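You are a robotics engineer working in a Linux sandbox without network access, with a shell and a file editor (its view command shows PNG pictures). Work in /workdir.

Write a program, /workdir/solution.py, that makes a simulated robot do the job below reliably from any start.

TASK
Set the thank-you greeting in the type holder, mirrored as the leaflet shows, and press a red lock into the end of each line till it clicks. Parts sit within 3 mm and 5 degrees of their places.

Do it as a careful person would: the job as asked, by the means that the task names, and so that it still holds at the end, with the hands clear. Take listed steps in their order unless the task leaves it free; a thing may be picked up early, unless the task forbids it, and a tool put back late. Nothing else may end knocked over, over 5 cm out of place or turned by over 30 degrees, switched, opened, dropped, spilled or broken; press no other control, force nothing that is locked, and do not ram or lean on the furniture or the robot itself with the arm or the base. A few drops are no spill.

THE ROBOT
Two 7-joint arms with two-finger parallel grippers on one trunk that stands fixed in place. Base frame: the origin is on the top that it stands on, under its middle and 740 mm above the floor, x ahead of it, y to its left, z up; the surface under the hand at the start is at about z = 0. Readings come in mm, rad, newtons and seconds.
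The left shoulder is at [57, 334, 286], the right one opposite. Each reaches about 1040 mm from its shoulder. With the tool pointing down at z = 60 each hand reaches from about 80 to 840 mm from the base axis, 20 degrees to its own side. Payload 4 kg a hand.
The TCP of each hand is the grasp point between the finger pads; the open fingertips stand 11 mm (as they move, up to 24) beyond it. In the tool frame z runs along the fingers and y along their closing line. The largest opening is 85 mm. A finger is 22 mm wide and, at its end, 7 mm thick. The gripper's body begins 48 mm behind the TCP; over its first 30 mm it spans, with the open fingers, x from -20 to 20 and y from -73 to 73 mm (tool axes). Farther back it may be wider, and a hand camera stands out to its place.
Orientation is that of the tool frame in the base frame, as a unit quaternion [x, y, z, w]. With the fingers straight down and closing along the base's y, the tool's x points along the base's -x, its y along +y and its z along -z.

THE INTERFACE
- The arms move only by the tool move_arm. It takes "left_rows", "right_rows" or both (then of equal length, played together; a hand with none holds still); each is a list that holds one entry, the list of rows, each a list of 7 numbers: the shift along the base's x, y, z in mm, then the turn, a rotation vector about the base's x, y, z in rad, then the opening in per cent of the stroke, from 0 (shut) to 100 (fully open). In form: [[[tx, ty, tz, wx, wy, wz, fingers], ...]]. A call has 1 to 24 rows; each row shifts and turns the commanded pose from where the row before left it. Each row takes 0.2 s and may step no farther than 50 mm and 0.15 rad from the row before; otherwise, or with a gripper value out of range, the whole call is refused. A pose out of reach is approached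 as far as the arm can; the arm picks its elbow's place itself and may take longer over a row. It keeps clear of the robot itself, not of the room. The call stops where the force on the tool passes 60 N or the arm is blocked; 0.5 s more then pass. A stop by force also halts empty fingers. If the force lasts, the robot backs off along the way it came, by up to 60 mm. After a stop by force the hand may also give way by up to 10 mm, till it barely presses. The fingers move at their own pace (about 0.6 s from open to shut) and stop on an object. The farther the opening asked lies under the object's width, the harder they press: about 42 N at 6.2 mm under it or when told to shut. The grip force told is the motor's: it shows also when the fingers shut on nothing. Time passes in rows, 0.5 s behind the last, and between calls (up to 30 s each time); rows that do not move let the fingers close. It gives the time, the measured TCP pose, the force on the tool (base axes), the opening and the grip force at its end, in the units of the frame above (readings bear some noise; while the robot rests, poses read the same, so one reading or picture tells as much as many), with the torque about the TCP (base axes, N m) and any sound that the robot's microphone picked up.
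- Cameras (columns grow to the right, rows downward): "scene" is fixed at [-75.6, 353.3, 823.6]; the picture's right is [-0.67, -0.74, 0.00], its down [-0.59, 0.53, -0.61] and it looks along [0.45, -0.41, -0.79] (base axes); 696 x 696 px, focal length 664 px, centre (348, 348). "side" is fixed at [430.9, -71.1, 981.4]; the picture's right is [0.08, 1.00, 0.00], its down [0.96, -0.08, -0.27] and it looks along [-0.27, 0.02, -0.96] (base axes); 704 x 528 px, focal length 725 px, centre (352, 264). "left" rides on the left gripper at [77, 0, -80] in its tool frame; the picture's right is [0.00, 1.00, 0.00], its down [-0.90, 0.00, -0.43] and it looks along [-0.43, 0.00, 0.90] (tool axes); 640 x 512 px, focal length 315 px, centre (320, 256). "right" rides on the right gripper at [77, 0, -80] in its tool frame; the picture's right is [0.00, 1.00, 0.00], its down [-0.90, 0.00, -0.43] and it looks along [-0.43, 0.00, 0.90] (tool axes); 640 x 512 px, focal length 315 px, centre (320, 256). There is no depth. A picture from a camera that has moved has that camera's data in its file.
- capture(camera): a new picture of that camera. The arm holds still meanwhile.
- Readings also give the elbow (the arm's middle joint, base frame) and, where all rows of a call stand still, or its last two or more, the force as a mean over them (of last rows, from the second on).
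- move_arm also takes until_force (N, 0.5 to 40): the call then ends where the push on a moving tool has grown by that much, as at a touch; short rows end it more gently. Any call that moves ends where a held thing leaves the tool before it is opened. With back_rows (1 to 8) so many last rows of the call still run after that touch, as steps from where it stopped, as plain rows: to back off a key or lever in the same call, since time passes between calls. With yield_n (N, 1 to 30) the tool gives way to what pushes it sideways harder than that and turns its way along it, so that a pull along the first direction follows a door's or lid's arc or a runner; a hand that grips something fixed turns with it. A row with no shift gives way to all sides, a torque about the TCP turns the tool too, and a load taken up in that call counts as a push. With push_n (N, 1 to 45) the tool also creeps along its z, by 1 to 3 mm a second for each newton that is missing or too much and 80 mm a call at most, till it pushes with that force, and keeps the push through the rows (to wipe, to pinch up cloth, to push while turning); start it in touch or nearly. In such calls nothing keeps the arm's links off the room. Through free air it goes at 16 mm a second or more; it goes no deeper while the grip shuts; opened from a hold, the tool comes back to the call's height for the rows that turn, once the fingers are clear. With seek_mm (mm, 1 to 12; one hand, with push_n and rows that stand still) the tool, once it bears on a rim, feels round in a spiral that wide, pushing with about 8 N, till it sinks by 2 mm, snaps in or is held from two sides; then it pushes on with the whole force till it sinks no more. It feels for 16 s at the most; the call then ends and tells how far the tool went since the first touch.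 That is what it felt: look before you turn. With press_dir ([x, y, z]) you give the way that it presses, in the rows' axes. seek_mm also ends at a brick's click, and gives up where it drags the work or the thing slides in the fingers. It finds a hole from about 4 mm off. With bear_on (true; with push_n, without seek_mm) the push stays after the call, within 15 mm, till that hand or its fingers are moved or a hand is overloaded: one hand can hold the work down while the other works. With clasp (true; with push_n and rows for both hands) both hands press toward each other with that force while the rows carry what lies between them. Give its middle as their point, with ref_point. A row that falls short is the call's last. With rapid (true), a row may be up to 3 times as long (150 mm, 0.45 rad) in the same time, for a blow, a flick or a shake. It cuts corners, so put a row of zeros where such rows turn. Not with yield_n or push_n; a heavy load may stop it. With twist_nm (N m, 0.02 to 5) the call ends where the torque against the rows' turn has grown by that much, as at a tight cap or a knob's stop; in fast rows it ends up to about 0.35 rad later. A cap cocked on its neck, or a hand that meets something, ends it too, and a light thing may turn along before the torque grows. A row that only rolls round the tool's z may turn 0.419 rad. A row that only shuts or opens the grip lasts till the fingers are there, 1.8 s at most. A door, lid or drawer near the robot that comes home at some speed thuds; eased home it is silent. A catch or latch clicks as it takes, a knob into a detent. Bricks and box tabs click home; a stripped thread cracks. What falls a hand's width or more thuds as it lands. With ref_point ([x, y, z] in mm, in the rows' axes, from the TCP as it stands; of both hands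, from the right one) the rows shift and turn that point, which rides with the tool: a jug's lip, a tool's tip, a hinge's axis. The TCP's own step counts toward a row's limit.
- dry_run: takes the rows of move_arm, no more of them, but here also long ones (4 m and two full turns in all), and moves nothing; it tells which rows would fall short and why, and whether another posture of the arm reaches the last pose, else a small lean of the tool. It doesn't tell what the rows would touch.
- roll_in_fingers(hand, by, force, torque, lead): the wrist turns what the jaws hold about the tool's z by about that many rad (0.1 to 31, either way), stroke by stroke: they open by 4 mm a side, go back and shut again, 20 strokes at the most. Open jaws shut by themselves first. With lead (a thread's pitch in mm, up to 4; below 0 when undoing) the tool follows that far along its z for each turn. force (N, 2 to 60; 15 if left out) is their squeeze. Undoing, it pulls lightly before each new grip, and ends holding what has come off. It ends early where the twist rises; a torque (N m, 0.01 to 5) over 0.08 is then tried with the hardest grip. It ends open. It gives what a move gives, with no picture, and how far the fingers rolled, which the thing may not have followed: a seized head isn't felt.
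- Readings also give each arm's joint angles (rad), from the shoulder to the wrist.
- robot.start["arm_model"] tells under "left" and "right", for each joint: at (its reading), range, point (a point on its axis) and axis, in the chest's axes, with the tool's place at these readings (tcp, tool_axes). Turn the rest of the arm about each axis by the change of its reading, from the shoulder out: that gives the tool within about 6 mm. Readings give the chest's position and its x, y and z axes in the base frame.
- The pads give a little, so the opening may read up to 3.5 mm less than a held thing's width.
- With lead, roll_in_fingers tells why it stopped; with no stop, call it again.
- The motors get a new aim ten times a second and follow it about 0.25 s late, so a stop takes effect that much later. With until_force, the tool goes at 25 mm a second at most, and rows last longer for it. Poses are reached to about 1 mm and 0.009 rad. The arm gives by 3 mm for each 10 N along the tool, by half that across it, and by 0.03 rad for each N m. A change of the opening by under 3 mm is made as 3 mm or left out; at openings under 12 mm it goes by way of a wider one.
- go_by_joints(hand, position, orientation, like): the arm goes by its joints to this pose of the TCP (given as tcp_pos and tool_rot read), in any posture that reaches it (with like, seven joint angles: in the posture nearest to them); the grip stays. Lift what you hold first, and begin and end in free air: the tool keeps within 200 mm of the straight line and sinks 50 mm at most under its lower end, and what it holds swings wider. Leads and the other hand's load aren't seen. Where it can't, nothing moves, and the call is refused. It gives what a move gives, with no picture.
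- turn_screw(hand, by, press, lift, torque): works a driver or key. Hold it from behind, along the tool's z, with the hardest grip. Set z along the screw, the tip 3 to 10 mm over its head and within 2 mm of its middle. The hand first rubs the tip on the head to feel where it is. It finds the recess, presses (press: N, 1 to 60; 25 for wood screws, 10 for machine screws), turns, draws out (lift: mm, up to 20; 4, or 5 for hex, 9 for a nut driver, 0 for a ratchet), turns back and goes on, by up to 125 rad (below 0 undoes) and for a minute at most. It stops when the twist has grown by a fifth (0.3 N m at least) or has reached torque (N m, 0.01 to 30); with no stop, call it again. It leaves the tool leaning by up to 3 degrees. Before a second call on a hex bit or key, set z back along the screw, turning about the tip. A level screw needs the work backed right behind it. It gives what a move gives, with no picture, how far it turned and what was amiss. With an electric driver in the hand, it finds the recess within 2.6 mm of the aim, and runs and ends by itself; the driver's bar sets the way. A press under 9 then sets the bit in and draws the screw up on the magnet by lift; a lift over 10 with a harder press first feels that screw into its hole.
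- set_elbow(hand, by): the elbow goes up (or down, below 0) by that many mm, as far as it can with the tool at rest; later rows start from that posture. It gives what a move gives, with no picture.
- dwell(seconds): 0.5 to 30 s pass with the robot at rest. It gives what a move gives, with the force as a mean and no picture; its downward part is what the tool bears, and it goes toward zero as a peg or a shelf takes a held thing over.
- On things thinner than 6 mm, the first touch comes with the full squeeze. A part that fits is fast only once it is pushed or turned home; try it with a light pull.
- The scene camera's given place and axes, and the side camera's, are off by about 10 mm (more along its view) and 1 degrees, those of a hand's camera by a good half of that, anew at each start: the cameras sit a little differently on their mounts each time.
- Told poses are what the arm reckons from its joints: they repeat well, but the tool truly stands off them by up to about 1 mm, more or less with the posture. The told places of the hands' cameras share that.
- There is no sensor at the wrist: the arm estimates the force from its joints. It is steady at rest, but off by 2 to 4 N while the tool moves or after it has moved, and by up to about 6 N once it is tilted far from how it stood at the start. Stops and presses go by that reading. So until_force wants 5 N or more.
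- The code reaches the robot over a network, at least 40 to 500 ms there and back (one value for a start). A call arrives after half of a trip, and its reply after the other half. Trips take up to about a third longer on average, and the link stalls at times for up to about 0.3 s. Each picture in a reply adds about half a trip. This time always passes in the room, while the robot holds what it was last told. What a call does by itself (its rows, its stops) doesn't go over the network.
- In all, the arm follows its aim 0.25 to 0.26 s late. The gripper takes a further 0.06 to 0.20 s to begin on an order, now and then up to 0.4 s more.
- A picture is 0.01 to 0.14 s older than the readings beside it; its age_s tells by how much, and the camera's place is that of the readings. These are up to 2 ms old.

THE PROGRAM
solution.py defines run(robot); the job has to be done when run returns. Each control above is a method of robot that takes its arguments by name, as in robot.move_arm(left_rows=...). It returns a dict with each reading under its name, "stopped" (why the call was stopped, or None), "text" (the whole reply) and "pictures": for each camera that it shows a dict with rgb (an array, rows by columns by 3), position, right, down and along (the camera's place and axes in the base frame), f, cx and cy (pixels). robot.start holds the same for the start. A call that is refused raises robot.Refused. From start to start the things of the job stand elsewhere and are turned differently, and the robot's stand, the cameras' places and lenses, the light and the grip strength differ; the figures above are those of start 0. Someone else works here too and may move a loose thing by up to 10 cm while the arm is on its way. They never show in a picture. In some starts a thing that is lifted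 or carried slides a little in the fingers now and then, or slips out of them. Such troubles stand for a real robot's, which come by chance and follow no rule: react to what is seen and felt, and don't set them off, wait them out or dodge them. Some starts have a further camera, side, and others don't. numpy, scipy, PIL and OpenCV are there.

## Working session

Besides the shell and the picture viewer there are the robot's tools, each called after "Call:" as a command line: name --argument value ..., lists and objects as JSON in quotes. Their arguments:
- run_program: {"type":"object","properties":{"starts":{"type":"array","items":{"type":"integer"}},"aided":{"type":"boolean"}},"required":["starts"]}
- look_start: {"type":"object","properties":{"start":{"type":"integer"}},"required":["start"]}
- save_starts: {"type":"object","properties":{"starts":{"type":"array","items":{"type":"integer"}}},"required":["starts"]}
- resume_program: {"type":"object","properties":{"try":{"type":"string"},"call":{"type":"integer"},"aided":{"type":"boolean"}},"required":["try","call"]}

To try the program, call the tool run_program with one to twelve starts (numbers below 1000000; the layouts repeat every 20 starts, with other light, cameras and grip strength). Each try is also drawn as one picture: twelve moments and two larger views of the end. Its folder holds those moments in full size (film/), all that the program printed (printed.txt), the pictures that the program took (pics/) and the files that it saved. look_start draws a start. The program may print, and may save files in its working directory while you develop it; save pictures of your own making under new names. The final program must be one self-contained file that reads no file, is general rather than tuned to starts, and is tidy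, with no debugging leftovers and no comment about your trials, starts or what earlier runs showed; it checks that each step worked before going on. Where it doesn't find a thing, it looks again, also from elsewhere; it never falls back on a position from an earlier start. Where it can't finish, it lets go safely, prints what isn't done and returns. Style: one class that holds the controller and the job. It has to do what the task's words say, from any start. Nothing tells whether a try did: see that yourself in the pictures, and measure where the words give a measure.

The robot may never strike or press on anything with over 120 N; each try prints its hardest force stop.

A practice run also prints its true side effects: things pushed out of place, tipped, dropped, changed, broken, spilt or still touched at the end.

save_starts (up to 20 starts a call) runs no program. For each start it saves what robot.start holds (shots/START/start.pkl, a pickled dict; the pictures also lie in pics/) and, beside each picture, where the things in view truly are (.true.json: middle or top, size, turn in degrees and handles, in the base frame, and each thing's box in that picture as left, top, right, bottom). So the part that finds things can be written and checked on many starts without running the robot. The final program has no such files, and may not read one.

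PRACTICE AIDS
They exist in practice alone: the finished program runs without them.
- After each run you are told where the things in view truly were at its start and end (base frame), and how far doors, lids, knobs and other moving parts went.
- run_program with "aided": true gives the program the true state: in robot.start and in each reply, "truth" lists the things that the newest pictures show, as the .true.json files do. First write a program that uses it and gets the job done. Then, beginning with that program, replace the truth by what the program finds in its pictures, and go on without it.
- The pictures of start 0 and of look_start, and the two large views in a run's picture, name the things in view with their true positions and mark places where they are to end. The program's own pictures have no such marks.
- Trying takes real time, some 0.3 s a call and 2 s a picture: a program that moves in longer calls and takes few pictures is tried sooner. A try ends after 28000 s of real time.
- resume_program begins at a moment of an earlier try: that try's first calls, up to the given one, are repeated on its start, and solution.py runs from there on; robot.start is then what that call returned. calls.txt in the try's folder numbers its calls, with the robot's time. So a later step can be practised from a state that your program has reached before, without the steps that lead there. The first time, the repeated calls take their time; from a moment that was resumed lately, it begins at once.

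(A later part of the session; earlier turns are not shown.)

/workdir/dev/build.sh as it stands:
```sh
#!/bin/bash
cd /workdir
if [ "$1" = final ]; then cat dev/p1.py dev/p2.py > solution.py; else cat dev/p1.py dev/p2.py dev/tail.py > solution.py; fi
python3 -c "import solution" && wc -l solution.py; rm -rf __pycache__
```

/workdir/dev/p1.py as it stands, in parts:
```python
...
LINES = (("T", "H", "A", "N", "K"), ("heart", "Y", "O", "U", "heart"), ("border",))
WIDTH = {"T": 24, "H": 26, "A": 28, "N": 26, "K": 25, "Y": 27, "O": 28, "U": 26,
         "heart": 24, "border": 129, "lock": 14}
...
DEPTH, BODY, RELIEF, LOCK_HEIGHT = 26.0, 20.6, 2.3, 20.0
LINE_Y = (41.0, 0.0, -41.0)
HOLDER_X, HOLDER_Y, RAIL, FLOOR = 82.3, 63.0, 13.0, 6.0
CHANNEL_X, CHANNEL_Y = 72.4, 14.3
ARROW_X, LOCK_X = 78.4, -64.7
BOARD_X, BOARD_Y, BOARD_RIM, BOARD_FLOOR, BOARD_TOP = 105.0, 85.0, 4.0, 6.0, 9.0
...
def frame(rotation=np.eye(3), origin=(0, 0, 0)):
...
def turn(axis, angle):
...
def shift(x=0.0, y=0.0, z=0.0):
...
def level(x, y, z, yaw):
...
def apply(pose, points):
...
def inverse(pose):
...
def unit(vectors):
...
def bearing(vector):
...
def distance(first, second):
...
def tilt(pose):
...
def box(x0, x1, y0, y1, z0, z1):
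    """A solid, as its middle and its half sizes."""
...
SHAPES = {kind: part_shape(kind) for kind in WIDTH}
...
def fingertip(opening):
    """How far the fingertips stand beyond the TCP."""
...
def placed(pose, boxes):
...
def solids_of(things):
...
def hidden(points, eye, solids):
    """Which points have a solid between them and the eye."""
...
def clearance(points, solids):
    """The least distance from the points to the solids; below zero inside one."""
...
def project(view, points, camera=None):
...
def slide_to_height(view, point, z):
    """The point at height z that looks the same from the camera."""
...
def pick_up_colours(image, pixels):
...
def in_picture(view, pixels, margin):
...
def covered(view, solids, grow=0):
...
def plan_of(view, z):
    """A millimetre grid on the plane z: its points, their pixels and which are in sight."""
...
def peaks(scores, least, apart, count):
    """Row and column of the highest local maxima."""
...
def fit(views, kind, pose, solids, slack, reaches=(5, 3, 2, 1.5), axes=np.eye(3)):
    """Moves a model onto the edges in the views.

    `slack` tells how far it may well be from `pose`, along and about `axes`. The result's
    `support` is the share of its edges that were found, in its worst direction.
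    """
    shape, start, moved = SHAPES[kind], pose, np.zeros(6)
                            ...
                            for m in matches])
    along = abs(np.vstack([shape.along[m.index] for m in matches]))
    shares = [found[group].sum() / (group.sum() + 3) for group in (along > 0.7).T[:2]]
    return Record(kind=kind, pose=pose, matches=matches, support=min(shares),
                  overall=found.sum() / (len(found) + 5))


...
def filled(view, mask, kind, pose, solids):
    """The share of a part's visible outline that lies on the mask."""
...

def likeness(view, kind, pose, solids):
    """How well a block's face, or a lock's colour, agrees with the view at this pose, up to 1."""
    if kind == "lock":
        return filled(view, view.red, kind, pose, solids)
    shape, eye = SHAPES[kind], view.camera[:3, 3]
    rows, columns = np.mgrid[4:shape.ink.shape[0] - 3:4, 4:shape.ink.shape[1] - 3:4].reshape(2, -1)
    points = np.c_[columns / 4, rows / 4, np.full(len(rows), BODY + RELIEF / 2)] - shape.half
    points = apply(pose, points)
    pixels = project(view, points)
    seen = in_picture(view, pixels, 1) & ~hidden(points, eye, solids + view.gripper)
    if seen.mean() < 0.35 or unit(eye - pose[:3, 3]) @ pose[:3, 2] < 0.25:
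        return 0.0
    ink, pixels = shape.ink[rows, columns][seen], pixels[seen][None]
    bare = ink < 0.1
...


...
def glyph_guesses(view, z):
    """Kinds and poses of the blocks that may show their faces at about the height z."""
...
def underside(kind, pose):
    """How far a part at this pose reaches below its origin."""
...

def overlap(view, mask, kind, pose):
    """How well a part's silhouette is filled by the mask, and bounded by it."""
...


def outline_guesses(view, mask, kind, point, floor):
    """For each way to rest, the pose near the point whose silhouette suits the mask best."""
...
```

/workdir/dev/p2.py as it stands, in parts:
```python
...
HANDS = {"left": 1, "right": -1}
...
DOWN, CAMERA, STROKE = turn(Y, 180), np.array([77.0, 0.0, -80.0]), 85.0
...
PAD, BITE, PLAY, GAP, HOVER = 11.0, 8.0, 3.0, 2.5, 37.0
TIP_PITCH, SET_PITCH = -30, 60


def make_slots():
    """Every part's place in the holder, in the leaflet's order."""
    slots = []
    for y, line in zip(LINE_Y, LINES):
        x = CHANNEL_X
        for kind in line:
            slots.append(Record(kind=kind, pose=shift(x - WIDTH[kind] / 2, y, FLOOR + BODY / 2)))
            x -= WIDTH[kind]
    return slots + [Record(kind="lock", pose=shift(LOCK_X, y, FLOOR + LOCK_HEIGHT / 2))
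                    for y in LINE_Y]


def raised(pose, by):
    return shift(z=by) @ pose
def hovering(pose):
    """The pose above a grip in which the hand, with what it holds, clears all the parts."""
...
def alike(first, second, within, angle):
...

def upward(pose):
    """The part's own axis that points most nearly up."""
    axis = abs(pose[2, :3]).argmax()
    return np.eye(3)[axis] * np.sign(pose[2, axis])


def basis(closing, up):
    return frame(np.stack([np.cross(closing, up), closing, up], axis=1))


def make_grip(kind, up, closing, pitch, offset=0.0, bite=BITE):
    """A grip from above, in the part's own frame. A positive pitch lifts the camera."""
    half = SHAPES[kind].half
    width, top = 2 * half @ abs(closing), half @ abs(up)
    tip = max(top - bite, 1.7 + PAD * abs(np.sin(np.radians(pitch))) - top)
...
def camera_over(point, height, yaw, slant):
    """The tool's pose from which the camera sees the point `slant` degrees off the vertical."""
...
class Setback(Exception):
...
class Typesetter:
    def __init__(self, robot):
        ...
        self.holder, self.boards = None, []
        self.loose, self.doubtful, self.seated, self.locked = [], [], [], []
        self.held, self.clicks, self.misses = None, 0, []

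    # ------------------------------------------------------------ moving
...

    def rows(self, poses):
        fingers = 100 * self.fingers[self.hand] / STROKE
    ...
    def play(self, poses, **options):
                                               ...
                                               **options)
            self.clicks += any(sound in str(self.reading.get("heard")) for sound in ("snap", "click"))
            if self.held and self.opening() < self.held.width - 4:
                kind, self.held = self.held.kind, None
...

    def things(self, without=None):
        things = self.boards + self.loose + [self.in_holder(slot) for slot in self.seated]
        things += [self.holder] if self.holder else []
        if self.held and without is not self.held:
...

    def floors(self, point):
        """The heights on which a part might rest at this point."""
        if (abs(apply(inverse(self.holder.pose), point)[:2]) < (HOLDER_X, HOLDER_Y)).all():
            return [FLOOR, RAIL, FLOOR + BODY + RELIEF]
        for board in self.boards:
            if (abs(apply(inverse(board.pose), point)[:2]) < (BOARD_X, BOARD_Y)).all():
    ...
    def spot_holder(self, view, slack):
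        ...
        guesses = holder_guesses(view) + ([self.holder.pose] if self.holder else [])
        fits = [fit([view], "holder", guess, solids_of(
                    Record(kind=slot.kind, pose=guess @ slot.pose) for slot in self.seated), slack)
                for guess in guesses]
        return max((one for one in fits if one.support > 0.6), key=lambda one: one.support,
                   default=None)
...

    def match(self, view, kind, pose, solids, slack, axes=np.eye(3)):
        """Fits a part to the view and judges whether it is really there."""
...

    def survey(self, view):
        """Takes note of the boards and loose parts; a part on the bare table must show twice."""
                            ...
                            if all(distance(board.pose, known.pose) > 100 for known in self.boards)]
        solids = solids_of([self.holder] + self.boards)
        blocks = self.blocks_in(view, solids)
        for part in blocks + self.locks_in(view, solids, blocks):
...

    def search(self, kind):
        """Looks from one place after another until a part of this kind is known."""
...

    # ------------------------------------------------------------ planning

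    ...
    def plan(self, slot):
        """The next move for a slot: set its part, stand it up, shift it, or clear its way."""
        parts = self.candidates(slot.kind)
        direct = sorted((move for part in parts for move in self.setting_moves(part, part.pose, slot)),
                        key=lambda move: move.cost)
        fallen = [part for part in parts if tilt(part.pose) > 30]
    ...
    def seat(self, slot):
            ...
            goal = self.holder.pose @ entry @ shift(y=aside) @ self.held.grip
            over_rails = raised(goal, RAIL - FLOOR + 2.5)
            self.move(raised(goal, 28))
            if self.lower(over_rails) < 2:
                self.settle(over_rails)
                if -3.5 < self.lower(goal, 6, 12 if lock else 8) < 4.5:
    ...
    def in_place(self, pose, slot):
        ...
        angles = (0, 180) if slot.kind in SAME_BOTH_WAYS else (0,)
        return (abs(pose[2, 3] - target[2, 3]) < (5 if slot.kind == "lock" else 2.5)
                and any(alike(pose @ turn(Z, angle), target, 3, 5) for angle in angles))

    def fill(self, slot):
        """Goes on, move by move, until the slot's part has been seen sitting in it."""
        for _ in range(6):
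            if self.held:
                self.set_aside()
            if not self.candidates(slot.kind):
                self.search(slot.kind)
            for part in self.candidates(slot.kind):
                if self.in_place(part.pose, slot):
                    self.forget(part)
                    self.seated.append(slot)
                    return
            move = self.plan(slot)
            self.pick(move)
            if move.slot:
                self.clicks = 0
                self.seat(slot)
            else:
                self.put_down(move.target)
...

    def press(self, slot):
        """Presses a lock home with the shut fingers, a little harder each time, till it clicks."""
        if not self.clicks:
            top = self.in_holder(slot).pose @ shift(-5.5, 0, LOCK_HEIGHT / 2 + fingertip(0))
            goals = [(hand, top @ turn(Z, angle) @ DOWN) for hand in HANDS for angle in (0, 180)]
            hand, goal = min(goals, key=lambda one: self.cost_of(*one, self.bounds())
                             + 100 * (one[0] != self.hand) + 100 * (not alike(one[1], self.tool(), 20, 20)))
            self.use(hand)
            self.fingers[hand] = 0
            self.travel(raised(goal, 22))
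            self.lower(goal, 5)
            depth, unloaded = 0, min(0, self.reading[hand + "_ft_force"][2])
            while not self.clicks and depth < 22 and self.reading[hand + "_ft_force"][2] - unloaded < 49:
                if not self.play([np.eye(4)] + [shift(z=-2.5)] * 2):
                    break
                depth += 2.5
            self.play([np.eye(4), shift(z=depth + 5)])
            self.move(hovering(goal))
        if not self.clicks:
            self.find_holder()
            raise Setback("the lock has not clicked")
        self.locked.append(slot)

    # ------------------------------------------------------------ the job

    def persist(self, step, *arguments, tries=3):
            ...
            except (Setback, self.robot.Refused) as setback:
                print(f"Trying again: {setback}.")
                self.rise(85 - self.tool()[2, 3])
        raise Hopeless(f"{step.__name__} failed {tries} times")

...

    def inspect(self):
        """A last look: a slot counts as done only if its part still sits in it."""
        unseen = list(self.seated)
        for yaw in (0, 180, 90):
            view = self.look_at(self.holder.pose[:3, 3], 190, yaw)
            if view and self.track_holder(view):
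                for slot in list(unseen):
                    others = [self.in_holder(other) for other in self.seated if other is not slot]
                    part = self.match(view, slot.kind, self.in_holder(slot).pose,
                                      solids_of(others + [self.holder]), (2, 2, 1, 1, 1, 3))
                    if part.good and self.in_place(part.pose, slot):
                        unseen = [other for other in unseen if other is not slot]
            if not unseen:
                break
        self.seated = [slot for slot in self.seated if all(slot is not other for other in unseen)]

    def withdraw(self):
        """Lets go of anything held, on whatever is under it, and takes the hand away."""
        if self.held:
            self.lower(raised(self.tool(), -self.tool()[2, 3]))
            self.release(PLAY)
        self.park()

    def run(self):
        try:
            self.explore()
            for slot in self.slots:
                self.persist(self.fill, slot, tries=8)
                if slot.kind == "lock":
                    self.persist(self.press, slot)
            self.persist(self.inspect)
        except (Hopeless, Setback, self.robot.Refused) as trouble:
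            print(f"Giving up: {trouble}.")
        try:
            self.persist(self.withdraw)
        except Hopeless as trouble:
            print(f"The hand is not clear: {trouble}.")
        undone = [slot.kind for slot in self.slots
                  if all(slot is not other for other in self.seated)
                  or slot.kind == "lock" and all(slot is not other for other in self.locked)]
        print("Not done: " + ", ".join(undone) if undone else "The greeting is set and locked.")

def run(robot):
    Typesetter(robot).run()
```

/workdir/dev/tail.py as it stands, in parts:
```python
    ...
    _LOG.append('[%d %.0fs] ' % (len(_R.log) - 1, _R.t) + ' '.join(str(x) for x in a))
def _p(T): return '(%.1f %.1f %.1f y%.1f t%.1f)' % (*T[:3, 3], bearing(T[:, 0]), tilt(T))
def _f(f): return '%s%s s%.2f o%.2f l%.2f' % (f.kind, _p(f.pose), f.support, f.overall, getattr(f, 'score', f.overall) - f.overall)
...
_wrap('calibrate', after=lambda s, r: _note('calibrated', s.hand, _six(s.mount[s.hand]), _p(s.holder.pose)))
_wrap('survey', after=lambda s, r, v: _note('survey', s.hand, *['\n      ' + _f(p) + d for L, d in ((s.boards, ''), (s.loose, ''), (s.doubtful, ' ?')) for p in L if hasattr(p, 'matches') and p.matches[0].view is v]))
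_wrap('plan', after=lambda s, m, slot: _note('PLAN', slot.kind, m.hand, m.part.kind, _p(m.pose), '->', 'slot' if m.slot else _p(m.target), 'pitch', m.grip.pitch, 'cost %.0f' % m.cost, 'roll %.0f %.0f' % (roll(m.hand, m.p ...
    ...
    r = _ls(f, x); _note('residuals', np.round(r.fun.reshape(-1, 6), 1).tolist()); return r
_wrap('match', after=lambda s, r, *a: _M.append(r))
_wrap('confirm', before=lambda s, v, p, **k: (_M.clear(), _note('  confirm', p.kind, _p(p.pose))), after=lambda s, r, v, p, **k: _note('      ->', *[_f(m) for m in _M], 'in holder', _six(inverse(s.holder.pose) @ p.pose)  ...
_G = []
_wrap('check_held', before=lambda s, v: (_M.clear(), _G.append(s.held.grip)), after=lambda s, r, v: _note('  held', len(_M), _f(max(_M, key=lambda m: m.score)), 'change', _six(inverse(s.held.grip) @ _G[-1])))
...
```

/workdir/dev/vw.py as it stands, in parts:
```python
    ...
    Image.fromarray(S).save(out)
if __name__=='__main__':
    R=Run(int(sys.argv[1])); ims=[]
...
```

View /workdir/pics/x.png

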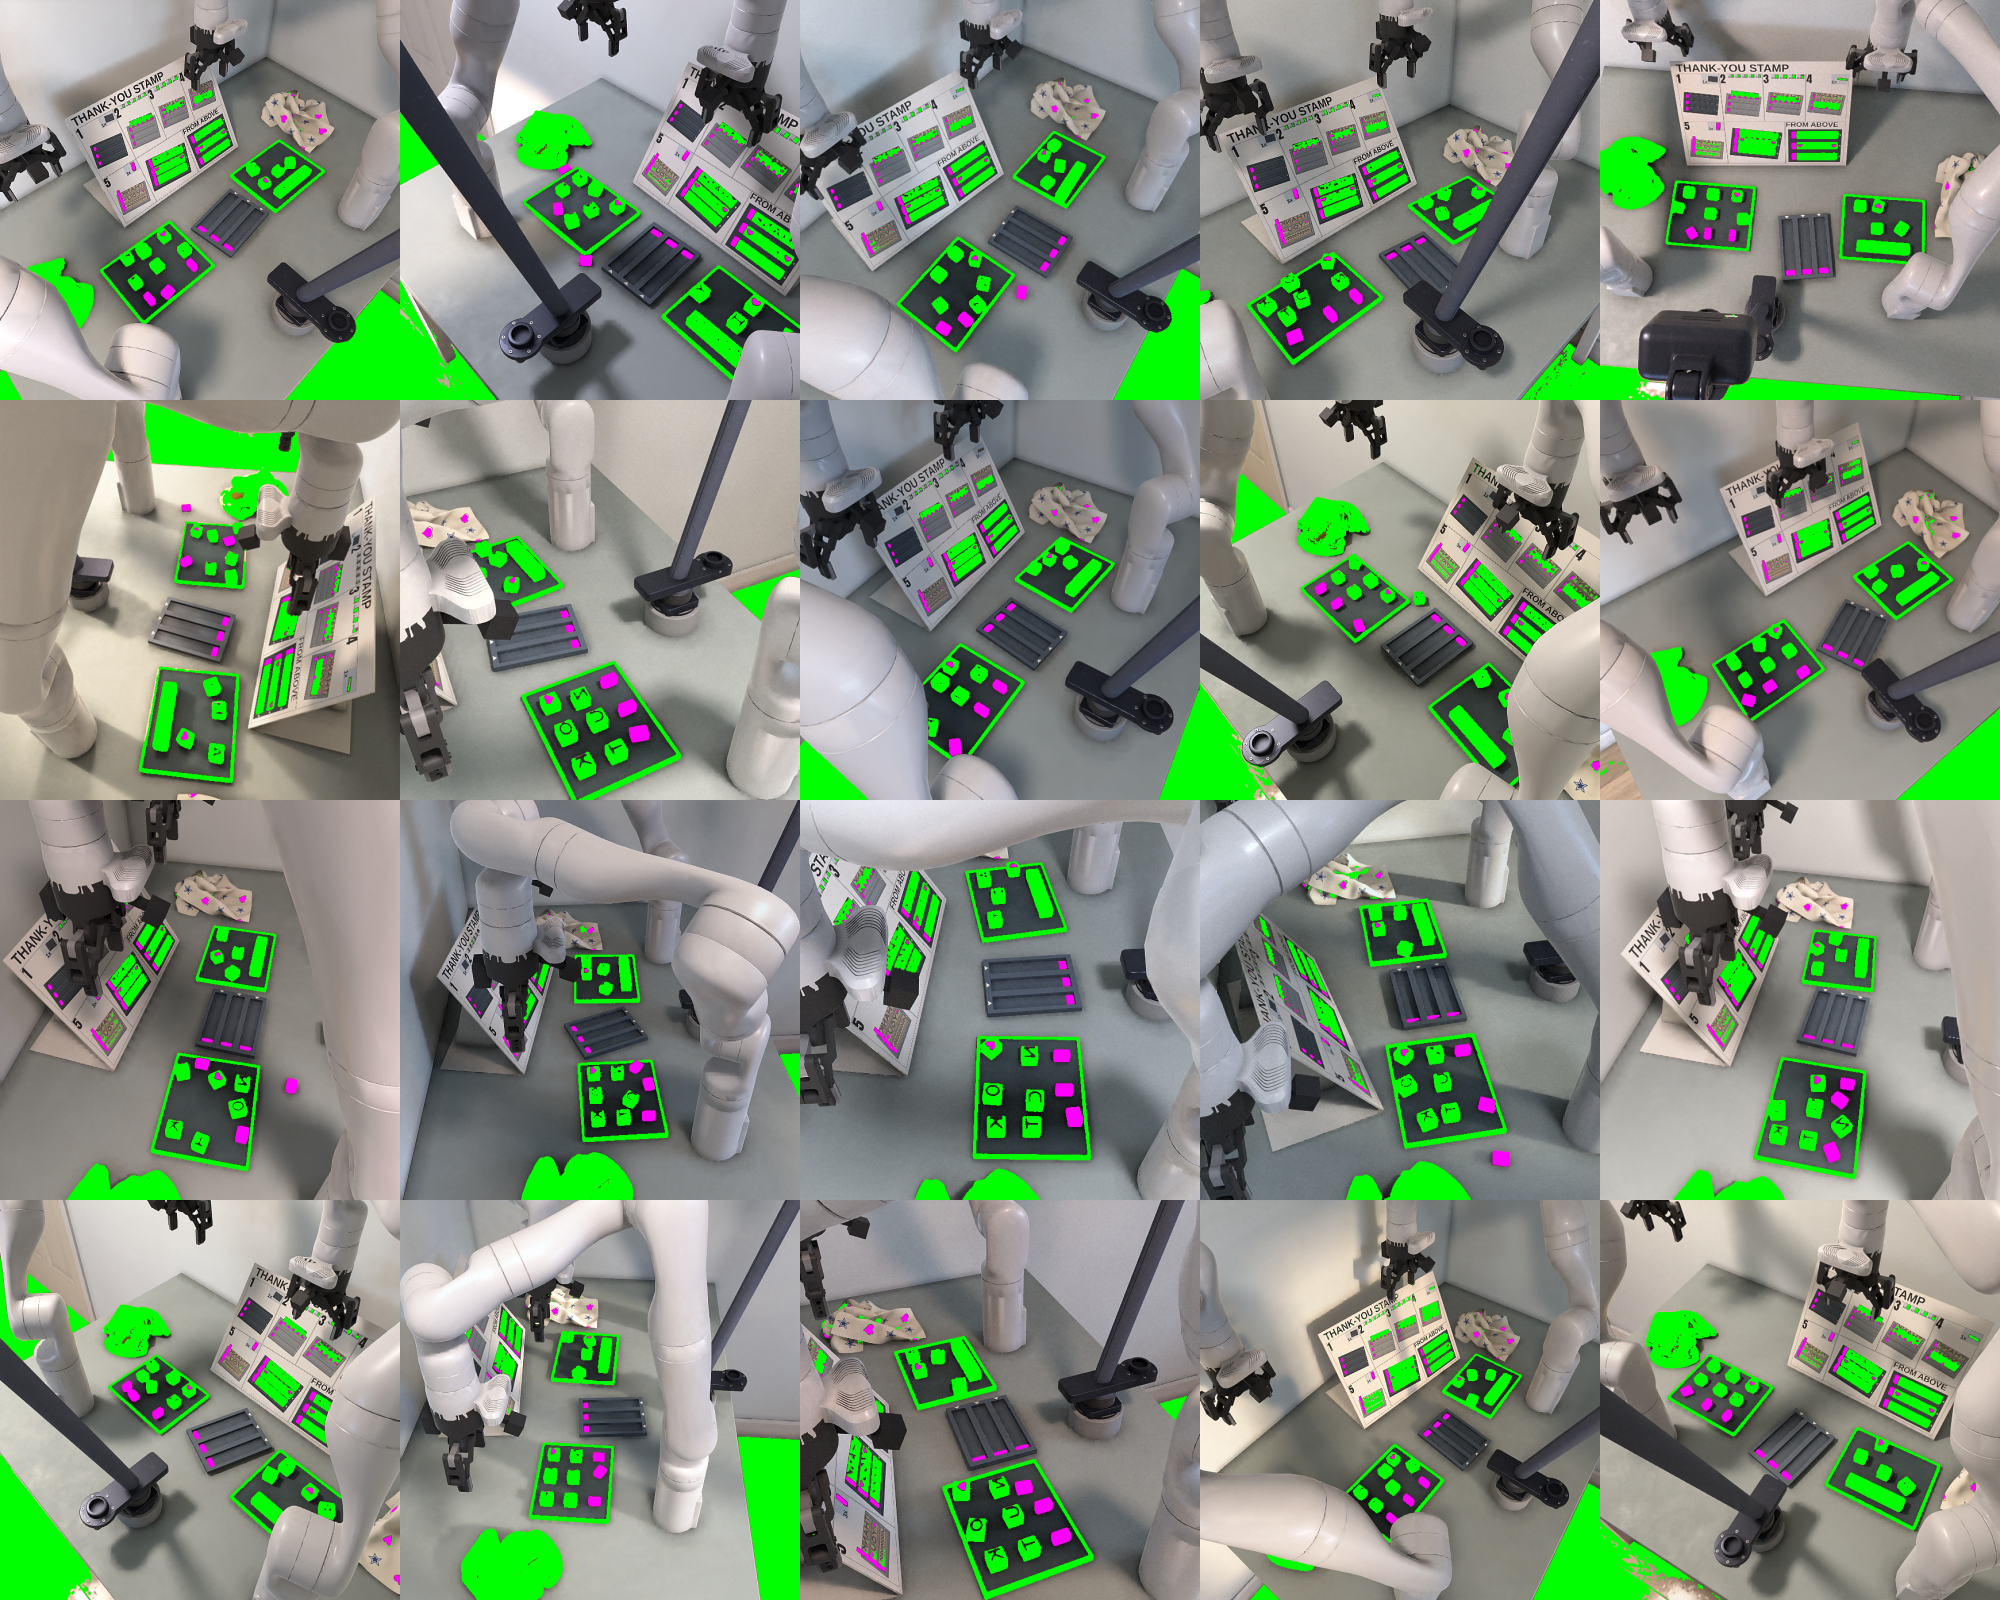

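```bash
cd /workdir && cp dev/p1.py dev/p1_008.bak && cp dev/p2.py dev/p2_008.bak && python3 - <<'E'
s=open('dev/p1.py').read()
s=s.replace('''    along = abs(np.vstack([shape.along[m.index] for m in matches]))
    shares = [found[group].sum() / (group.sum() + 3) for group in (along > 0.7).T[:2]]
    return Record(kind=kind, pose=pose, matches=matches, support=min(shares),
                  overall=found.sum() / (len(found) + 5))
''','''    overall = found.sum() / (len(found) + 5)
    along = abs(np.vstack([shape.along[m.index] for m in matches]))
    shares = [(found[group].sum() + 6 * overall) / (group.sum() + 7)
              for group in (along > 0.7).T[np.argsort(abs(pose[2, :3]))[:2]]]
    return Record(kind=kind, pose=pose, matches=matches, overall=overall, support=min(shares))
''')
s=s.replace('''    `slack` tells how far it may well be from `pose`, along and about `axes`. The result's
    `support` is the share of its edges that were found, in its worst direction.
''','''    `slack` tells how far it may well be from `pose`, along and about `axes`. The result tells
    the share of its edges that were found: `overall`, and as `support` in the worst direction.
''')
old=s[s.index("def likeness("):s.index("    ink, pixels = shape.ink[rows, columns][seen]")]
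new='''def likeness(view, kind, pose, solids):
    """How well a block's face, or else a part's colour, agrees with the view, up to 1."""
    if kind == "lock":
        return filled(view, view.red, kind, pose, solids)
    shape, eye = SHAPES[kind], view.camera[:3, 3]
    rows, columns = np.mgrid[4:shape.ink.shape[0] - 3:4, 4:shape.ink.shape[1] - 3:4].reshape(2, -1)
    points = np.c_[columns / 4, rows / 4, np.full(len(rows), BODY + RELIEF / 2)] - shape.half
    points = apply(pose, points)
    pixels = project(view, points)
    seen = in_picture(view, pixels, 1) & ~hidden(points, eye, solids + view.gripper)
    if seen.mean() < 0.35 or unit(eye - pose[:3, 3]) @ pose[:3, 2] < 0.25:
        return 0.7 * filled(view, view.wood, kind, pose, solids) * (tilt(pose) > 60)
'''
s=s.replace(old,new)
old=s[s.index("def overlap("):s.index("def outline_guesses(")]
s=s.replace(old,'''def upward(pose):
    """The part's own axis that points most nearly up."""
    axis = abs(pose[2, :3]).argmax()
    return np.eye(3)[axis] * np.sign(pose[2, axis])


def flattened(pose):
    """The pose with the least turn that lays the part flat."""
    up = pose[:3, :3] @ upward(pose)
    righted = turn(unit(np.cross(up, Z)), np.degrees(np.arccos(min(up[2], 1)))) @ pose
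    return frame(righted[:3, :3], pose[:3, 3])


''')
open('dev/p1.py','w').write(s)

s=open('dev/p2.py').read()
def between(a,b): return s[s.index(a):s.index(b)]
s=s.replace(between("def upward(pose)","def basis("),"")
s=s.replace(between("def make_slots()","def raised("),'''def make_slots():
    """Every part's place in the holder, in the leaflet's order."""
    places = []
    for y, line in zip(LINE_Y, LINES):
        x = CHANNEL_X
        for kind in line:
            places.append((kind, shift(x - WIDTH[kind] / 2, y, FLOOR + BODY / 2)))
            x -= WIDTH[kind]
    places += [("lock", shift(LOCK_X, y, FLOOR + LOCK_HEIGHT / 2)) for y in LINE_Y]
    return [Record(kind=kind, pose=pose, filled=False, clicked=False) for kind, pose in places]


''')
s=s.replace('''        self.loose, self.doubtful, self.seated, self.locked = [], [], [], []
        self.held, self.clicks, self.misses = None, 0, []
''','''        self.loose, self.doubtful = [], []
        self.held, self.clicked, self.misses = None, False, []
''')
s=s.replace('''            self.clicks += any(sound in str(self.reading.get("heard")) for sound in ("snap", "click"))
''','''            self.clicked |= any(sound in str(self.reading.get("heard")) for sound in CLICKS)
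''')
s=s.replace("TIP_PITCH, SET_PITCH = -30, 60\n",'TIP_PITCH, SET_PITCH = -30, 60\nCLICKS = ("snap", "click")\n')
s=s.replace('''    def things(self, without=None):
        things = self.boards + self.loose + [self.in_holder(slot) for slot in self.seated]
''','''    def seated(self, without=None):
        return [self.in_holder(slot) for slot in self.slots if slot.filled and slot is not without]

    def things(self, without=None):
        things = self.boards + self.loose + self.seated(without)
''')
s=s.replace('''            return [FLOOR, RAIL, FLOOR + BODY + RELIEF]
''','''            return [self.holder.pose[2, 3] + z for z in (FLOOR, RAIL, FLOOR + BODY + RELIEF)]
''')
s=s.replace('''        if (abs(apply(inverse(self.holder.pose), point)[:2]) < (HOLDER_X, HOLDER_Y)).all():
''','''        if self.on_holder(point):
''')
s=s.replace('''    def floors(self, point):''','''    def on_holder(self, point):
        return (abs(apply(inverse(self.holder.pose), point)[:2]) < (HOLDER_X, HOLDER_Y)).all()

    def floors(self, point):''')
s=s.replace('''        fits = [fit([view], "holder", guess, solids_of(
                    Record(kind=slot.kind, pose=guess @ slot.pose) for slot in self.seated), slack)
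                for guess in guesses]
''','''        inside = solids_of(slot for slot in self.slots if slot.filled)
        fits = [fit([view], "holder", guess, [(guess @ pose, half) for pose, half in inside], slack)
                for guess in guesses]
''')
s=s.replace(between("    def match(self, view","    def survey(self, view)"),'''    def match(self, views, kind, pose, solids, slack, axes=np.eye(3)):
        """Fits a part to the views. `sure` suits a new find, `fair` a part that was expected."""
        part = fit(views, kind, pose, solids, slack, axes=axes)
        like = np.mean([likeness(view, kind, part.pose, solids) for view in views])
        part.sure = part.support > 0.5 and like > (0.85 if kind == "lock" else 0.76)
        part.fair = part.support > 0.45 and part.overall > 0.55 and like > 0.55
        part.score = like + part.overall
        return part

    def match_resting(self, views, kind, guess, solids):
        """Fits a part that lies flat on what is under it, or else leans on something."""
        floors, parts = self.floors(guess[:3, 3]), []
        for floor in floors:
            pose = flattened(guess)
            pose[:3, 3] = slide_to_height(views[0], guess[:3, 3], floor + underside(kind, pose))
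            parts.append(self.match(views, kind, pose, solids, (3, 3, 0.25, 0.2, 0.2, 6)))
        flat = max(parts, key=lambda part: part.score)
        if flat.sure and flat.overall > 0.7 or flat.score < 0.8:
            return flat
        parts = [self.match(views, kind, pose, solids, (4, 4, 4, 10, 10, 6))
                 for pose in (flat.pose, guess)]
        parts = [part for part in parts if part.score > flat.score + 0.12
                 and part.pose[2, 3] - underside(kind, part.pose) > floors[0] - 2]
        return max(parts, key=lambda part: part.score, default=flat)

    def match_outline(self, view, mask, kind, point, solids):
        """Fits a part to the blot at this point, whichever way up it lies."""
        guesses = outline_guesses(view, mask, kind, point, self.floors(point)[0])
        least = max(0.5, max(score for score, _ in guesses) - 0.12)
        return [self.match_resting([view], kind, guess, solids)
                for score, guess in guesses if score > least]

    def blocks_in(self, view, solids):
        parts = [self.match_resting([view], kind, guess, solids)
                 for kind, guess in glyph_guesses(view, BOARD_FLOOR + BODY + RELIEF / 2)
                 if likeness(view, kind, guess, solids) > 0.4]
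        found = []
        for part in sorted(parts, key=lambda part: -part.score):
            taken = solids_of(found + self.seated())
            if part.sure and (not taken or clearance(part.pose[None, :3, 3], taken) > 5):
                found.append(part)
        return found

    def locks_in(self, view, solids, blocks):
        patches = [solid for y in LINE_Y for solid in
                   placed(self.holder.pose, [box(-CHANNEL_X, -58.9, y - 14, y + 14, FLOOR, FLOOR)])]
        mask = view.red & ~covered(view, view.gripper + solids_of(blocks + self.seated()), 1.0)
        plan, found = plan_of(view, 15), []
        left = (pick_up_colours(mask & ~covered(view, patches), plan.pixels) > 0.5) & plan.seen
        thickness = cv2.distanceTransform(left.astype(np.uint8), cv2.DIST_L2, 5)
        for at in peaks(cv2.GaussianBlur(thickness, (0, 0), 2), 3, 8, 12):
            parts = self.match_outline(view, mask, "lock", plan.points[tuple(at)],
                                       solids + solids_of(blocks))
            best = max((part for part in parts if part.sure), key=lambda part: part.score,
                       default=None)
            if best and all(distance(best.pose, other.pose) > 12 for other in found):
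                found.append(best)
        return found

''')
s=s.replace('''        solids = solids_of([self.holder] + self.boards)
        blocks''','''        solids = solids_of([self.holder] + self.boards + self.seated())
        blocks''')
s=s.replace(between("    def search(self, kind)","    # ------------------------------------------------------------ planning"),'''    def missing(self, kind):
        wanted = sum(slot.kind == kind and not slot.filled for slot in self.slots)
        return len(self.candidates(kind)) < wanted

    def search(self, kind):
        """Looks from one place after another until all parts of this kind are known."""
        low, high = self.bounds()
        here = np.clip(self.tool()[:2, 3], low[:2], high[:2] - (60, 0))
        spots = [thing.pose[:2, 3] for thing in self.boards + [self.holder]]
        spots += [(x, y) for x in (170, high[0] - 60) for y in np.linspace(low[1], high[1], 4)]
        spots = [here] + sorted(spots, key=lambda spot: np.linalg.norm(spot - here))
        for yaw, spot in itertools.product((0, 180), spots):
            for part in self.doubtful:
                if part.kind == kind and self.missing(kind):
                    self.survey_at(part.pose[:2, 3] - (30, 0), 190, yaw)
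                    self.forget(part)
            if not self.missing(kind):
                return
            self.survey_at(spot, 220, yaw)
        if not self.candidates(kind):
            raise Hopeless(f"no {kind} is to be seen")

    def confirm(self, view, part):
        """Refits a loose part in a close view; surveys the view if the part is not as expected."""
        solids = self.solids(part)
        best = self.match_resting([view], part.kind, part.pose, solids)
        rivals = []
        if part.kind == "lock" and best.fair and best.overall < 0.75:
            rivals = self.match_outline(view, view.red, "lock", part.pose[:3, 3], solids)
        if not best.fair or any(rival.score > best.score + 0.08 for rival in rivals):
            self.forget(part)
            self.survey(view)
            raise Setback(f"the {part.kind} is not where it was")
        part.pose = best.pose

    def examine(self, lock):
        """Looks at a fallen lock's profile, to tell its tapered end from its top."""
        middle, yaw = lock.pose[:3, 3], bearing(lock.pose[:, 1])
        yaw = min((yaw, yaw + 180), key=lambda one: self.cost_of(
            self.hand, camera_over(middle, 115, one, 35), self.bounds()))
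        view = self.look_at(middle, 115, yaw, 35, HANDS)
        lock.checked = True
        if view:
            fits = [self.match_resting([view], "lock", lock.pose @ turn(Y, angle), self.solids(lock))
                    for angle in (0, 180)]
            lock.pose = max(fits, key=lambda one: one.score).pose
            self.confirm(view, lock)

    def check_held(self, view):
        """Brings the grip up to date, as the part may have slid in the fingers."""
        tool, kind = self.tool(), self.held.kind
        middle = inverse(self.held.grip)[:3, 3]

        def slid(x, z, angle):
            slide = shift(x, 0, z) @ shift(*middle) @ turn(Y, angle) @ shift(*-middle)
            return self.match([view], kind, tool @ slide @ inverse(self.held.grip), [],
                              (2, 0.5, 1, 0.3, 3, 0.5), tool[:3, :3])

        best = slid(0, 0, 0)
        if not best.fair or best.overall < 0.66:
            slides = itertools.product((0, -3, 3), (0, 3), (0, -10, 10))
            rival = max(itertools.starmap(slid, slides), key=lambda one: one.score)
            best = rival if rival.score > best.score + 0.08 else best
        if best.fair:
            self.held.grip = inverse(best.pose) @ tool

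''')
s=s.replace('''        parts = self.candidates(slot.kind)
        direct =''','''        parts = self.candidates(slot.kind)
        parts = [part for part in parts if self.on_holder(part.pose[:3, 3])] or parts
        direct =''')
s=s.replace('''            over_rails = raised(goal, RAIL - FLOOR + 2.5)
''','''            over_rails = raised(goal, RAIL - FLOOR + 2.5)
            if self.room(goal, DEPTH, self.solids(self.held)) < 0:
                raise Setback(f"the {slot.kind} has slid too far in the fingers")
''')
s=s.replace('''        return (abs(pose[2, 3] - target[2, 3]) < (5 if slot.kind == "lock" else 2.5)
''','''        return (abs(pose[2, 3] - target[2, 3]) < (5 if slot.kind == "lock" else 3)
''')
s=s.replace(between("    def fill(self, slot)","    def press(self, slot)"),'''    def fill(self, slot):
        """Makes one move toward the slot's part sitting in it."""
        if self.missing(slot.kind):
            self.search(slot.kind)
        if not any(self.in_place(part.pose, slot) for part in self.candidates(slot.kind)):
            move = self.plan(slot)
            self.pick(move)
            self.clicked = False
            if move.slot:
                self.seat(slot)
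            else:
                self.put_down(move.target)
        for part in self.candidates(slot.kind):
            if not slot.filled and self.in_place(part.pose, slot):
                self.forget(part)
                slot.filled = True

''')
s=s.replace(between("    def press(self, slot)","    # ------------------------------------------------------------ the job"),'''    def press(self, slot):
        """Presses a lock home with the shut fingers, a little harder each time, till it clicks."""
        top = self.in_holder(slot).pose @ shift(-5.5, 0, LOCK_HEIGHT / 2 + fingertip(0))
        goals = [(hand, top @ turn(Z, angle) @ DOWN) for hand in HANDS for angle in (0, 180)]
        hand, goal = min(goals, key=lambda one: self.cost_of(*one, self.bounds())
                         + 100 * (one[0] != self.hand)
                         + 100 * (not alike(one[1], self.tool(), 20, 20)))
        self.use(hand)
        self.fingers[hand] = 0
        self.travel(raised(goal, 22))
        self.lower(goal, 5)
        depth, unloaded = 0, min(0, self.load())
        while not self.clicked and depth < 22 and self.load() - unloaded < 49:
            if not self.play([np.eye(4)] + [shift(z=-2.5)] * 2):
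                break
            depth += 2.5
        self.play([np.eye(4), shift(z=depth + 5)])
        self.move(hovering(goal))
        if not self.clicked:
            raise Setback("the lock has not clicked")

''')
s=s.replace('''    def rows(self, poses):''','''    def load(self):
        return self.reading[self.hand + "_ft_force"][2]

    def rows(self, poses):''')
s=s.replace(between("    def inspect(self)","def run(robot)"),'''    def inspect(self):
        """Looks the holder over: a slot counts as filled only while its part shows in it."""
        unseen = [slot for slot in self.slots if slot.filled and not slot.clicked]
        for yaw in (0, 180, 90):
            view = self.look_at(self.holder.pose[:3, 3], 190, yaw)
            if not view or not self.track_holder(view):
                view = self.find_holder()
            parts = [self.match_resting([view], slot.kind, self.in_holder(slot).pose,
                                        self.solids(slot)) for slot in unseen]
            unseen = [slot for slot, part in zip(unseen, parts)
                      if not part.fair or not self.in_place(part.pose, slot)]
            if not unseen:
                break
        for slot in unseen:
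            slot.filled = False
        self.survey(view)

    def undone(self):
        return [slot for slot in self.slots
                if not slot.filled or slot.kind == "lock" and not slot.clicked]

    def advance(self):
        """Takes the next step of the job: the blocks line by line, then the locks."""
        if self.held:
            self.set_aside()
        if self.unsure:
            self.inspect()
            self.unsure = False
        for slot in self.undone()[:1]:
            if not slot.filled:
                self.fill(slot)
            if slot.filled and slot.kind == "lock":
                if not self.clicked:
                    self.press(slot)
                slot.clicked, self.clicked = True, False
            self.unsure = not self.undone()

    def withdraw(self):
        """Lets go of anything held, on whatever is under it, and takes the hand away."""
        if self.held:
            self.lower(raised(self.tool(), -self.tool()[2, 3]))
            self.release(PLAY)
        self.park()

    def run(self):
        try:
            self.explore()
            for _ in range(5 * len(self.slots)):
                if self.undone() or self.unsure:
                    self.persist(self.advance, tries=8)
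        except Hopeless as trouble:
            print(f"Giving up: {trouble}.")
        try:
            self.persist(self.withdraw)
        except Hopeless as trouble:
            print(f"The hand is not clear: {trouble}.")
        undone = ", ".join(slot.kind for slot in self.undone())
        print(f"Not done: {undone}." if undone else "The greeting is set and locked.")


''')
s=s.replace('''                print(f"Trying again: {setback}.")
''','''                print(f"Trying again: {setback}.")
                self.unsure = True
''')
s=s.replace("self.held, self.clicked, self.misses = None, False, []\n","self.held, self.misses = None, []\n        self.clicked = self.unsure = False\n")
open('dev/p2.py','w').write(s)

s=open('dev/tail.py').read()
s=s.replace("_wrap('match', after=lambda s, r, *a: _M.append(r))","_wrap('match', after=lambda s, r, *a: _M.append(r))\n_wrap('inspect', before=lambda s: _M.clear(), after=lambda s, r: _note('inspect', [sl.kind for sl in s.slots if sl.filled], 'min', min([round(m.score, 2) for m in _M if m.fair] + [9])))\n_wrap('examine', before=lambda s, p: _note('examine', _p(p.pose)))")
s=s.replace("*[_f(m) for m in _M], 'in holder'","*[_f(m) for m in sorted(_M, key=lambda m: -m.score)[:2]], 'H'")
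s=s.replace("def _p(T): return '(%.1f %.1f %.1f y%.1f t%.1f)' % (*T[:3, 3], bearing(T[:, 0]), tilt(T))","def _p(T): return '(%.1f %.1f %.1f y%.1f t%.1f)' % (*T[:3, 3], bearing(T[:, 0] if abs(T[2, 0]) < .7 else -T[:, 2]), tilt(T))")
s=s.replace("_wrap('survey', after","_wrap('survey', before=lambda s, v: _M and _note('   last', *[_f(m) for m in sorted(_M, key=lambda m: -m.score)[:2]]), after")
s=s.replace("and p.matches[0].view is v]))","and p.matches[0].view is v]) or _M.clear())")
open('dev/tail.py','w').write(s)
E
dev/build.sh; grep -n "self.seated\b[^(]\|clicks\|\.good" solution.py
```

```text
1603 solution.py
1425:        """Presses a lock home with the shut fingers, a little harder each time, till it clicks."""
```

```bash
cd /workdir && sed -i 's/peaks(cv2.GaussianBlur(thickness, (0, 0), 2), 3, 8, 12)/peaks(cv2.GaussianBlur(thickness, (0, 0), 2), 2.2, 8, 12)/' dev/p2.py && cat >> dev/vw.py <<'E'
def setter(holder,filled=0):
    t=Typesetter(Record(start={})); t.holder=Record(kind='holder',pose=level(*holder))
    for s in t.slots[:filled]: s.filled=True
    return t
E
python3 - <<'E'
s=open('/workdir/dev/vw.py').read()
i=s.index("if __name__"); j=s.index("def setter")
open('/workdir/dev/vw.py','w').write(s[:i]+s[j:]+s[i:j])
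E
cat > dev/t9.py <<'E'
from vw import *
R=Run(8); t=setter((260.1,-66.7,0,-81.9))
def sv(i):
    v=R.view(i); t0=time.time(); t.survey(v); print(i,'%.1fs'%(time.time()-t0))
    for p in t.boards+t.loose+t.doubtful:
        if p.matches[0].view is v: print('    ',F(p))
sv(23); sv(45)
for s in t.slots[:11]: s.filled=True
t.loose=[]
for i in (538,541,614,619,658,703): sv(max(c for c in R.caps if c<=i))
t.loose=[]
for i,k,p in ((538,'lock',(290.9,3.5,15.1,-81.9)),(614,'lock',(280.1,105.1,15.5,-60.1)),(658,'lock',(218.6,175.6,16,8)),(658,'lock',(218.6,175.6,16,-80)),(526,'lock',(228.8,92.2,16,-91))):
    v=R.view(i); print(i,F(t.match_resting([v],k,level(*p),t.solids())))
for s in t.slots[2:]: s.filled=False
for i,k,p in ((105,'A',(302.4,-69.5,17.2,-81.8)),(91,'A',(336.8,-232,16.4,166.2))):
    v=R.view(i); print(i,F(t.match_resting([v],k,level(*p),t.solids())))
for s in t.slots[:8]: s.filled=True
v=R.view(472); print(F(fit([v],'holder',t.holder.pose,t.solids(t.holder)+solids_of([Record(kind='U',pose=level(256.2,-44.9,52.5,-82))]),(3,3,.7,.1,.1,2))))
E
python3 dev/t9.py
```

```text
23 1.9s
     board(281.5 153.4 0.0 y89.3 t0.0) s0.66 o0.70 l0.00
     U(281.6 153.3 16.3 y-90.1 t0.0) s0.94 o0.89 l0.97
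     N(270.7 78.3 16.3 y86.7 t0.0) s0.91 o0.89 l0.95
     T(282.5 215.5 16.3 y-89.9 t0.1) s0.83 o0.88 l0.95
     O(333.7 152.7 16.3 y88.7 t0.0) s0.94 o0.87 l0.96
     heart(332.9 90.7 16.3 y-90.2 t0.0) s0.90 o0.86 l0.96
     K(345.2 193.7 16.3 y-96.1 t0.0) s0.80 o0.84 l0.96
     lock(216.8 175.2 12.6 y-172.9 t90.3) s0.92 o0.87 l1.00
     lock(228.7 92.2 16.0 y89.1 t0.0) s0.69 o0.80 l1.00
     lock(230.2 216.1 16.0 y88.1 t0.0) s0.77 o0.76 l1.00
45 2.0s
     board(285.7 -279.9 0.0 y90.1 t0.0) s0.76 o0.76 l0.00
     border(233.8 -280.3 16.3 y-89.9 t0.1) s0.93 o0.91 l0.93
     A(336.8 -232.0 16.3 y166.3 t0.0) s0.91 o0.91 l0.93
     Y(284.0 -328.1 16.3 y-43.6 t0.0) s0.93 o0.86 l0.94
     H(286.0 -280.0 16.3 y90.6 t0.0) s0.76 o0.80 l0.96
     heart(282.0 -218.0 16.3 y164.8 t0.0) s0.69 o0.76 l0.97
538 1.7s
     lock(290.6 4.0 14.6 y98.3 t2.6) s0.78 o0.82 l0.93
538 1.7s
     lock(290.6 4.0 14.6 y98.3 t2.6) s0.78 o0.82 l0.93
614 0.9s
     lock(279.1 107.4 15.9 y-59.7 t180.0) s0.61 o0.68 l1.00
     lock(224.7 169.9 16.4 y8.1 t3.7) s0.68 o0.66 l0.92
619 1.0s
     lock(279.0 105.3 15.9 y120.3 t0.0) s0.83 o0.73 l1.00
     lock(292.7 3.9 16.0 y98.2 t0.0) s0.84 o0.82 l1.00
658 0.3s
     lock(218.5 175.5 12.9 y-172.4 t90.0) s0.79 o0.82 l1.00
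703 3.0s
     lock(291.8 2.8 16.0 y100.5 t0.0) s0.59 o0.59 l0.93
538 lock(290.7 3.9 14.7 y-81.9 t2.7) s0.78 o0.82 l0.94
614 lock(279.9 106.0 15.9 y-59.9 t0.0) s0.60 o0.63 l1.00
658 lock(218.1 175.7 16.0 y8.2 t0.1) s0.53 o0.64 l1.00
658 lock(218.4 174.8 16.0 y-83.5 t0.0) s0.13 o0.32 l0.85
526 lock(229.5 92.3 15.9 y-91.1 t0.0) s0.65 o0.65 l1.00
105 A(301.9 -68.7 16.3 y-81.3 t0.0) s0.83 o0.81 l0.92
91 A(335.8 -232.0 16.4 y166.3 t0.0) s0.76 o0.80 l0.87
holder(259.7 -66.8 0.1 y-82.0 t0.0) s0.60 o0.79 l0.00
```

```bash
cd /workdir && cat > dev/t10.py <<'E'
from vw import *
R=Run(8); t=setter((260.1,-66.7,0,-81.9)); ims=[]
for i,p in ((526,level(228.8,92.2,16,-91)),(614,level(280.1,105.1,16,-60.1)),(544,level(232,216,16,-91)),(678,level(321,144.6,16,-120)),(662,level(218.3,175.7,13,-172.4+180)@turn(Y,90)),(658,level(218.3,175.7,13,-172.4+180)@turn(Y,90))):
    v=R.view(i); f=fit([v],'lock',p,[],(3,3,.1,.1,.1,3)); print(i,F(f)); ims+=[crop(v,p[:3,3],[f],r=44,k=6)]
    m=f.matches[0]; S=SHAPES['lock']
    key=[tuple(np.round(np.r_[S.points[j]*(abs(S.along[j])<.2),abs(S.along[j])],1)) for j in m.index]
    for k in sorted(set(key)):
        s=np.array([q==k for q in key]); print('    ',np.array(k),s.sum(),'off %.2f w %.2f'%(np.median(m.offset[s]),np.median(m.weight[s])))
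sheet(ims,3)
E
python3 dev/t10.py
```

```text
526 lock(229.5 92.2 16.0 y-91.0 t0.0) s0.64 o0.68 l0.00
     [-7. -0. 10.  0.  1.  0.] 17 off -0.66 w 1.00
     [  0.  -13.   -0.    0.3   0.    0.9] 4 off -0.60 w 1.00
     [ -0. -13.  10.   1.   0.   0.] 9 off -0.13 w 1.00
     [ 0.  13.  -0.   0.3  0.   0.9] 4 off -1.70 w 1.00
     [-0. 13. 10.  1.  0.  0.] 9 off -0.92 w 1.00
     [  5.  -0. -10.   0.   1.   0.] 17 off 0.01 w 1.00
     [  7. -13.   0.   0.   0.   1.] 9 off -0.71 w 1.00
     [ 7. -0. 10.  0.  1.  0.] 17 off -0.16 w 1.00
     [ 7. 13.  0.  0.  0.  1.] 9 off -0.41 w 1.00
614 lock(280.0 105.8 16.0 y-59.6 t0.0) s0.58 o0.65 l0.00
     [-7. -0. 10.  0.  1.  0.] 17 off -0.55 w 1.00
     [  0.  -13.   -0.    0.3   0.    0.9] 4 off -1.13 w 1.00
     [ -0. -13.  10.   1.   0.   0.] 9 off -0.58 w 1.00
     [ 0.  13.  -0.   0.3  0.   0.9] 4 off -0.52 w 1.00
     [-0. 13. 10.  1.  0.  0.] 9 off -0.63 w 1.00
     [  5.  -0. -10.   0.   1.   0.] 17 off 0.35 w 1.00
     [  7. -13.   0.   0.   0.   1.] 9 off -0.69 w 1.00
     [ 7. -0. 10.  0.  1.  0.] 17 off -0.43 w 1.00
     [ 7. 13.  0.  0.  0.  1.] 9 off -0.62 w 1.00
544 lock(232.2 216.4 16.0 y-90.8 t0.0) s0.79 o0.75 l0.00
     [ -7. -13.  -0.   0.   0.   1.] 9 off -0.25 w 1.00
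     [-7. -0. 10.  0.  1.  0.] 17 off 0.19 w 1.00
     [-7. 13. -0.  0.  0.  1.] 9 off -0.06 w 1.00
     [ -5.  -0. -10.   0.   1.   0.] 17 off -0.63 w 1.00
     [ -0.  -13.   -0.    0.3   0.    0.9] 4 off -1.34 w 1.00
     [ -0. -13.  10.   1.   0.   0.] 9 off 0.17 w 1.00
     [-0.  13.  -0.   0.3  0.   0.9] 4 off -0.90 w 1.00
     [-0. 13. 10.  1.  0.  0.] 9 off 0.08 w 1.00
     [ 7. -0. 10.  0.  1.  0.] 17 off -0.24 w 1.00
678 lock(321.0 144.6 16.0 y-120.5 t0.0) s0.79 o0.74 l0.00
     [ -7. -13.  -0.   0.   0.   1.] 9 off -0.62 w 1.00
     [-7. -0. 10.  0.  1.  0.] 17 off 0.36 w 1.00
     [-7. 13. -0.  0.  0.  1.] 9 off -0.09 w 1.00
     [ -5.  -0. -10.   0.   1.   0.] 17 off -0.63 w 1.00
     [ -0.  -13.   -0.    0.3   0.    0.9] 4 off -1.35 w 1.00
     [ -0. -13.  10.   1.   0.   0.] 9 off 0.19 w 1.00
     [-0.  13.  -0.   0.3  0.   0.9] 4 off -0.86 w 1.00
     [-0. 13. 10.  1.  0.  0.] 9 off 0.04 w 1.00
     [ 7. -0. 10.  0.  1.  0.] 17 off -0.05 w 1.00
662 lock(218.2 175.9 13.0 y-172.3 t90.0) s0.73 o0.80 l0.00
     [ -7. -13.  -0.   0.   0.   1.] 9 off -0.32 w 1.00
     [-7. -0. 10.  0.  1.  0.] 17 off 0.19 w 1.00
     [-7. 13. -0.  0.  0.  1.] 8 off 0.06 w 1.00
     [ -5.  -0. -10.   0.   1.   0.] 17 off 0.19 w 1.00
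     [ -0.  -13.   -0.    0.3   0.    0.9] 4 off -0.19 w 1.00
     [  0.  13. -10.   1.   0.   0.] 7 off 0.07 w 1.00
     [ 0.  13.  -0.   0.3  0.   0.9] 7 off -0.57 w 1.00
     [-0. 13. 10.  1.  0.  0.] 9 off -0.06 w 1.00
     [ 7. 13.  0.  0.  0.  1.] 9 off -0.74 w 1.00
658 lock(218.5 175.5 13.0 y-172.5 t90.0) s0.79 o0.82 l0.00
     [ -7. -13.  -0.   0.   0.   1.] 9 off -0.01 w 1.00
     [-7. -0. 10.  0.  1.  0.] 17 off -0.05 w 1.00
     [-7. 13. -0.  0.  0.  1.] 7 off -0.02 w 1.00
     [ -5.  -0. -10.   0.   1.   0.] 17 off 0.26 w 1.00
     [  0. -13. -10.   1.   0.   0.] 7 off -0.17 w 1.00
     [ -0.  -13.   -0.    0.3   0.    0.9] 4 off -0.21 w 1.00
     [  0.  13. -10.   1.   0.   0.] 7 off -0.12 w 1.00
     [-0.  13.  -0.   0.3  0.   0.9] 4 off -0.13 w 1.00
     [  5.  -0. -10.   0.   1.   0.] 17 off -0.67 w 1.00
```

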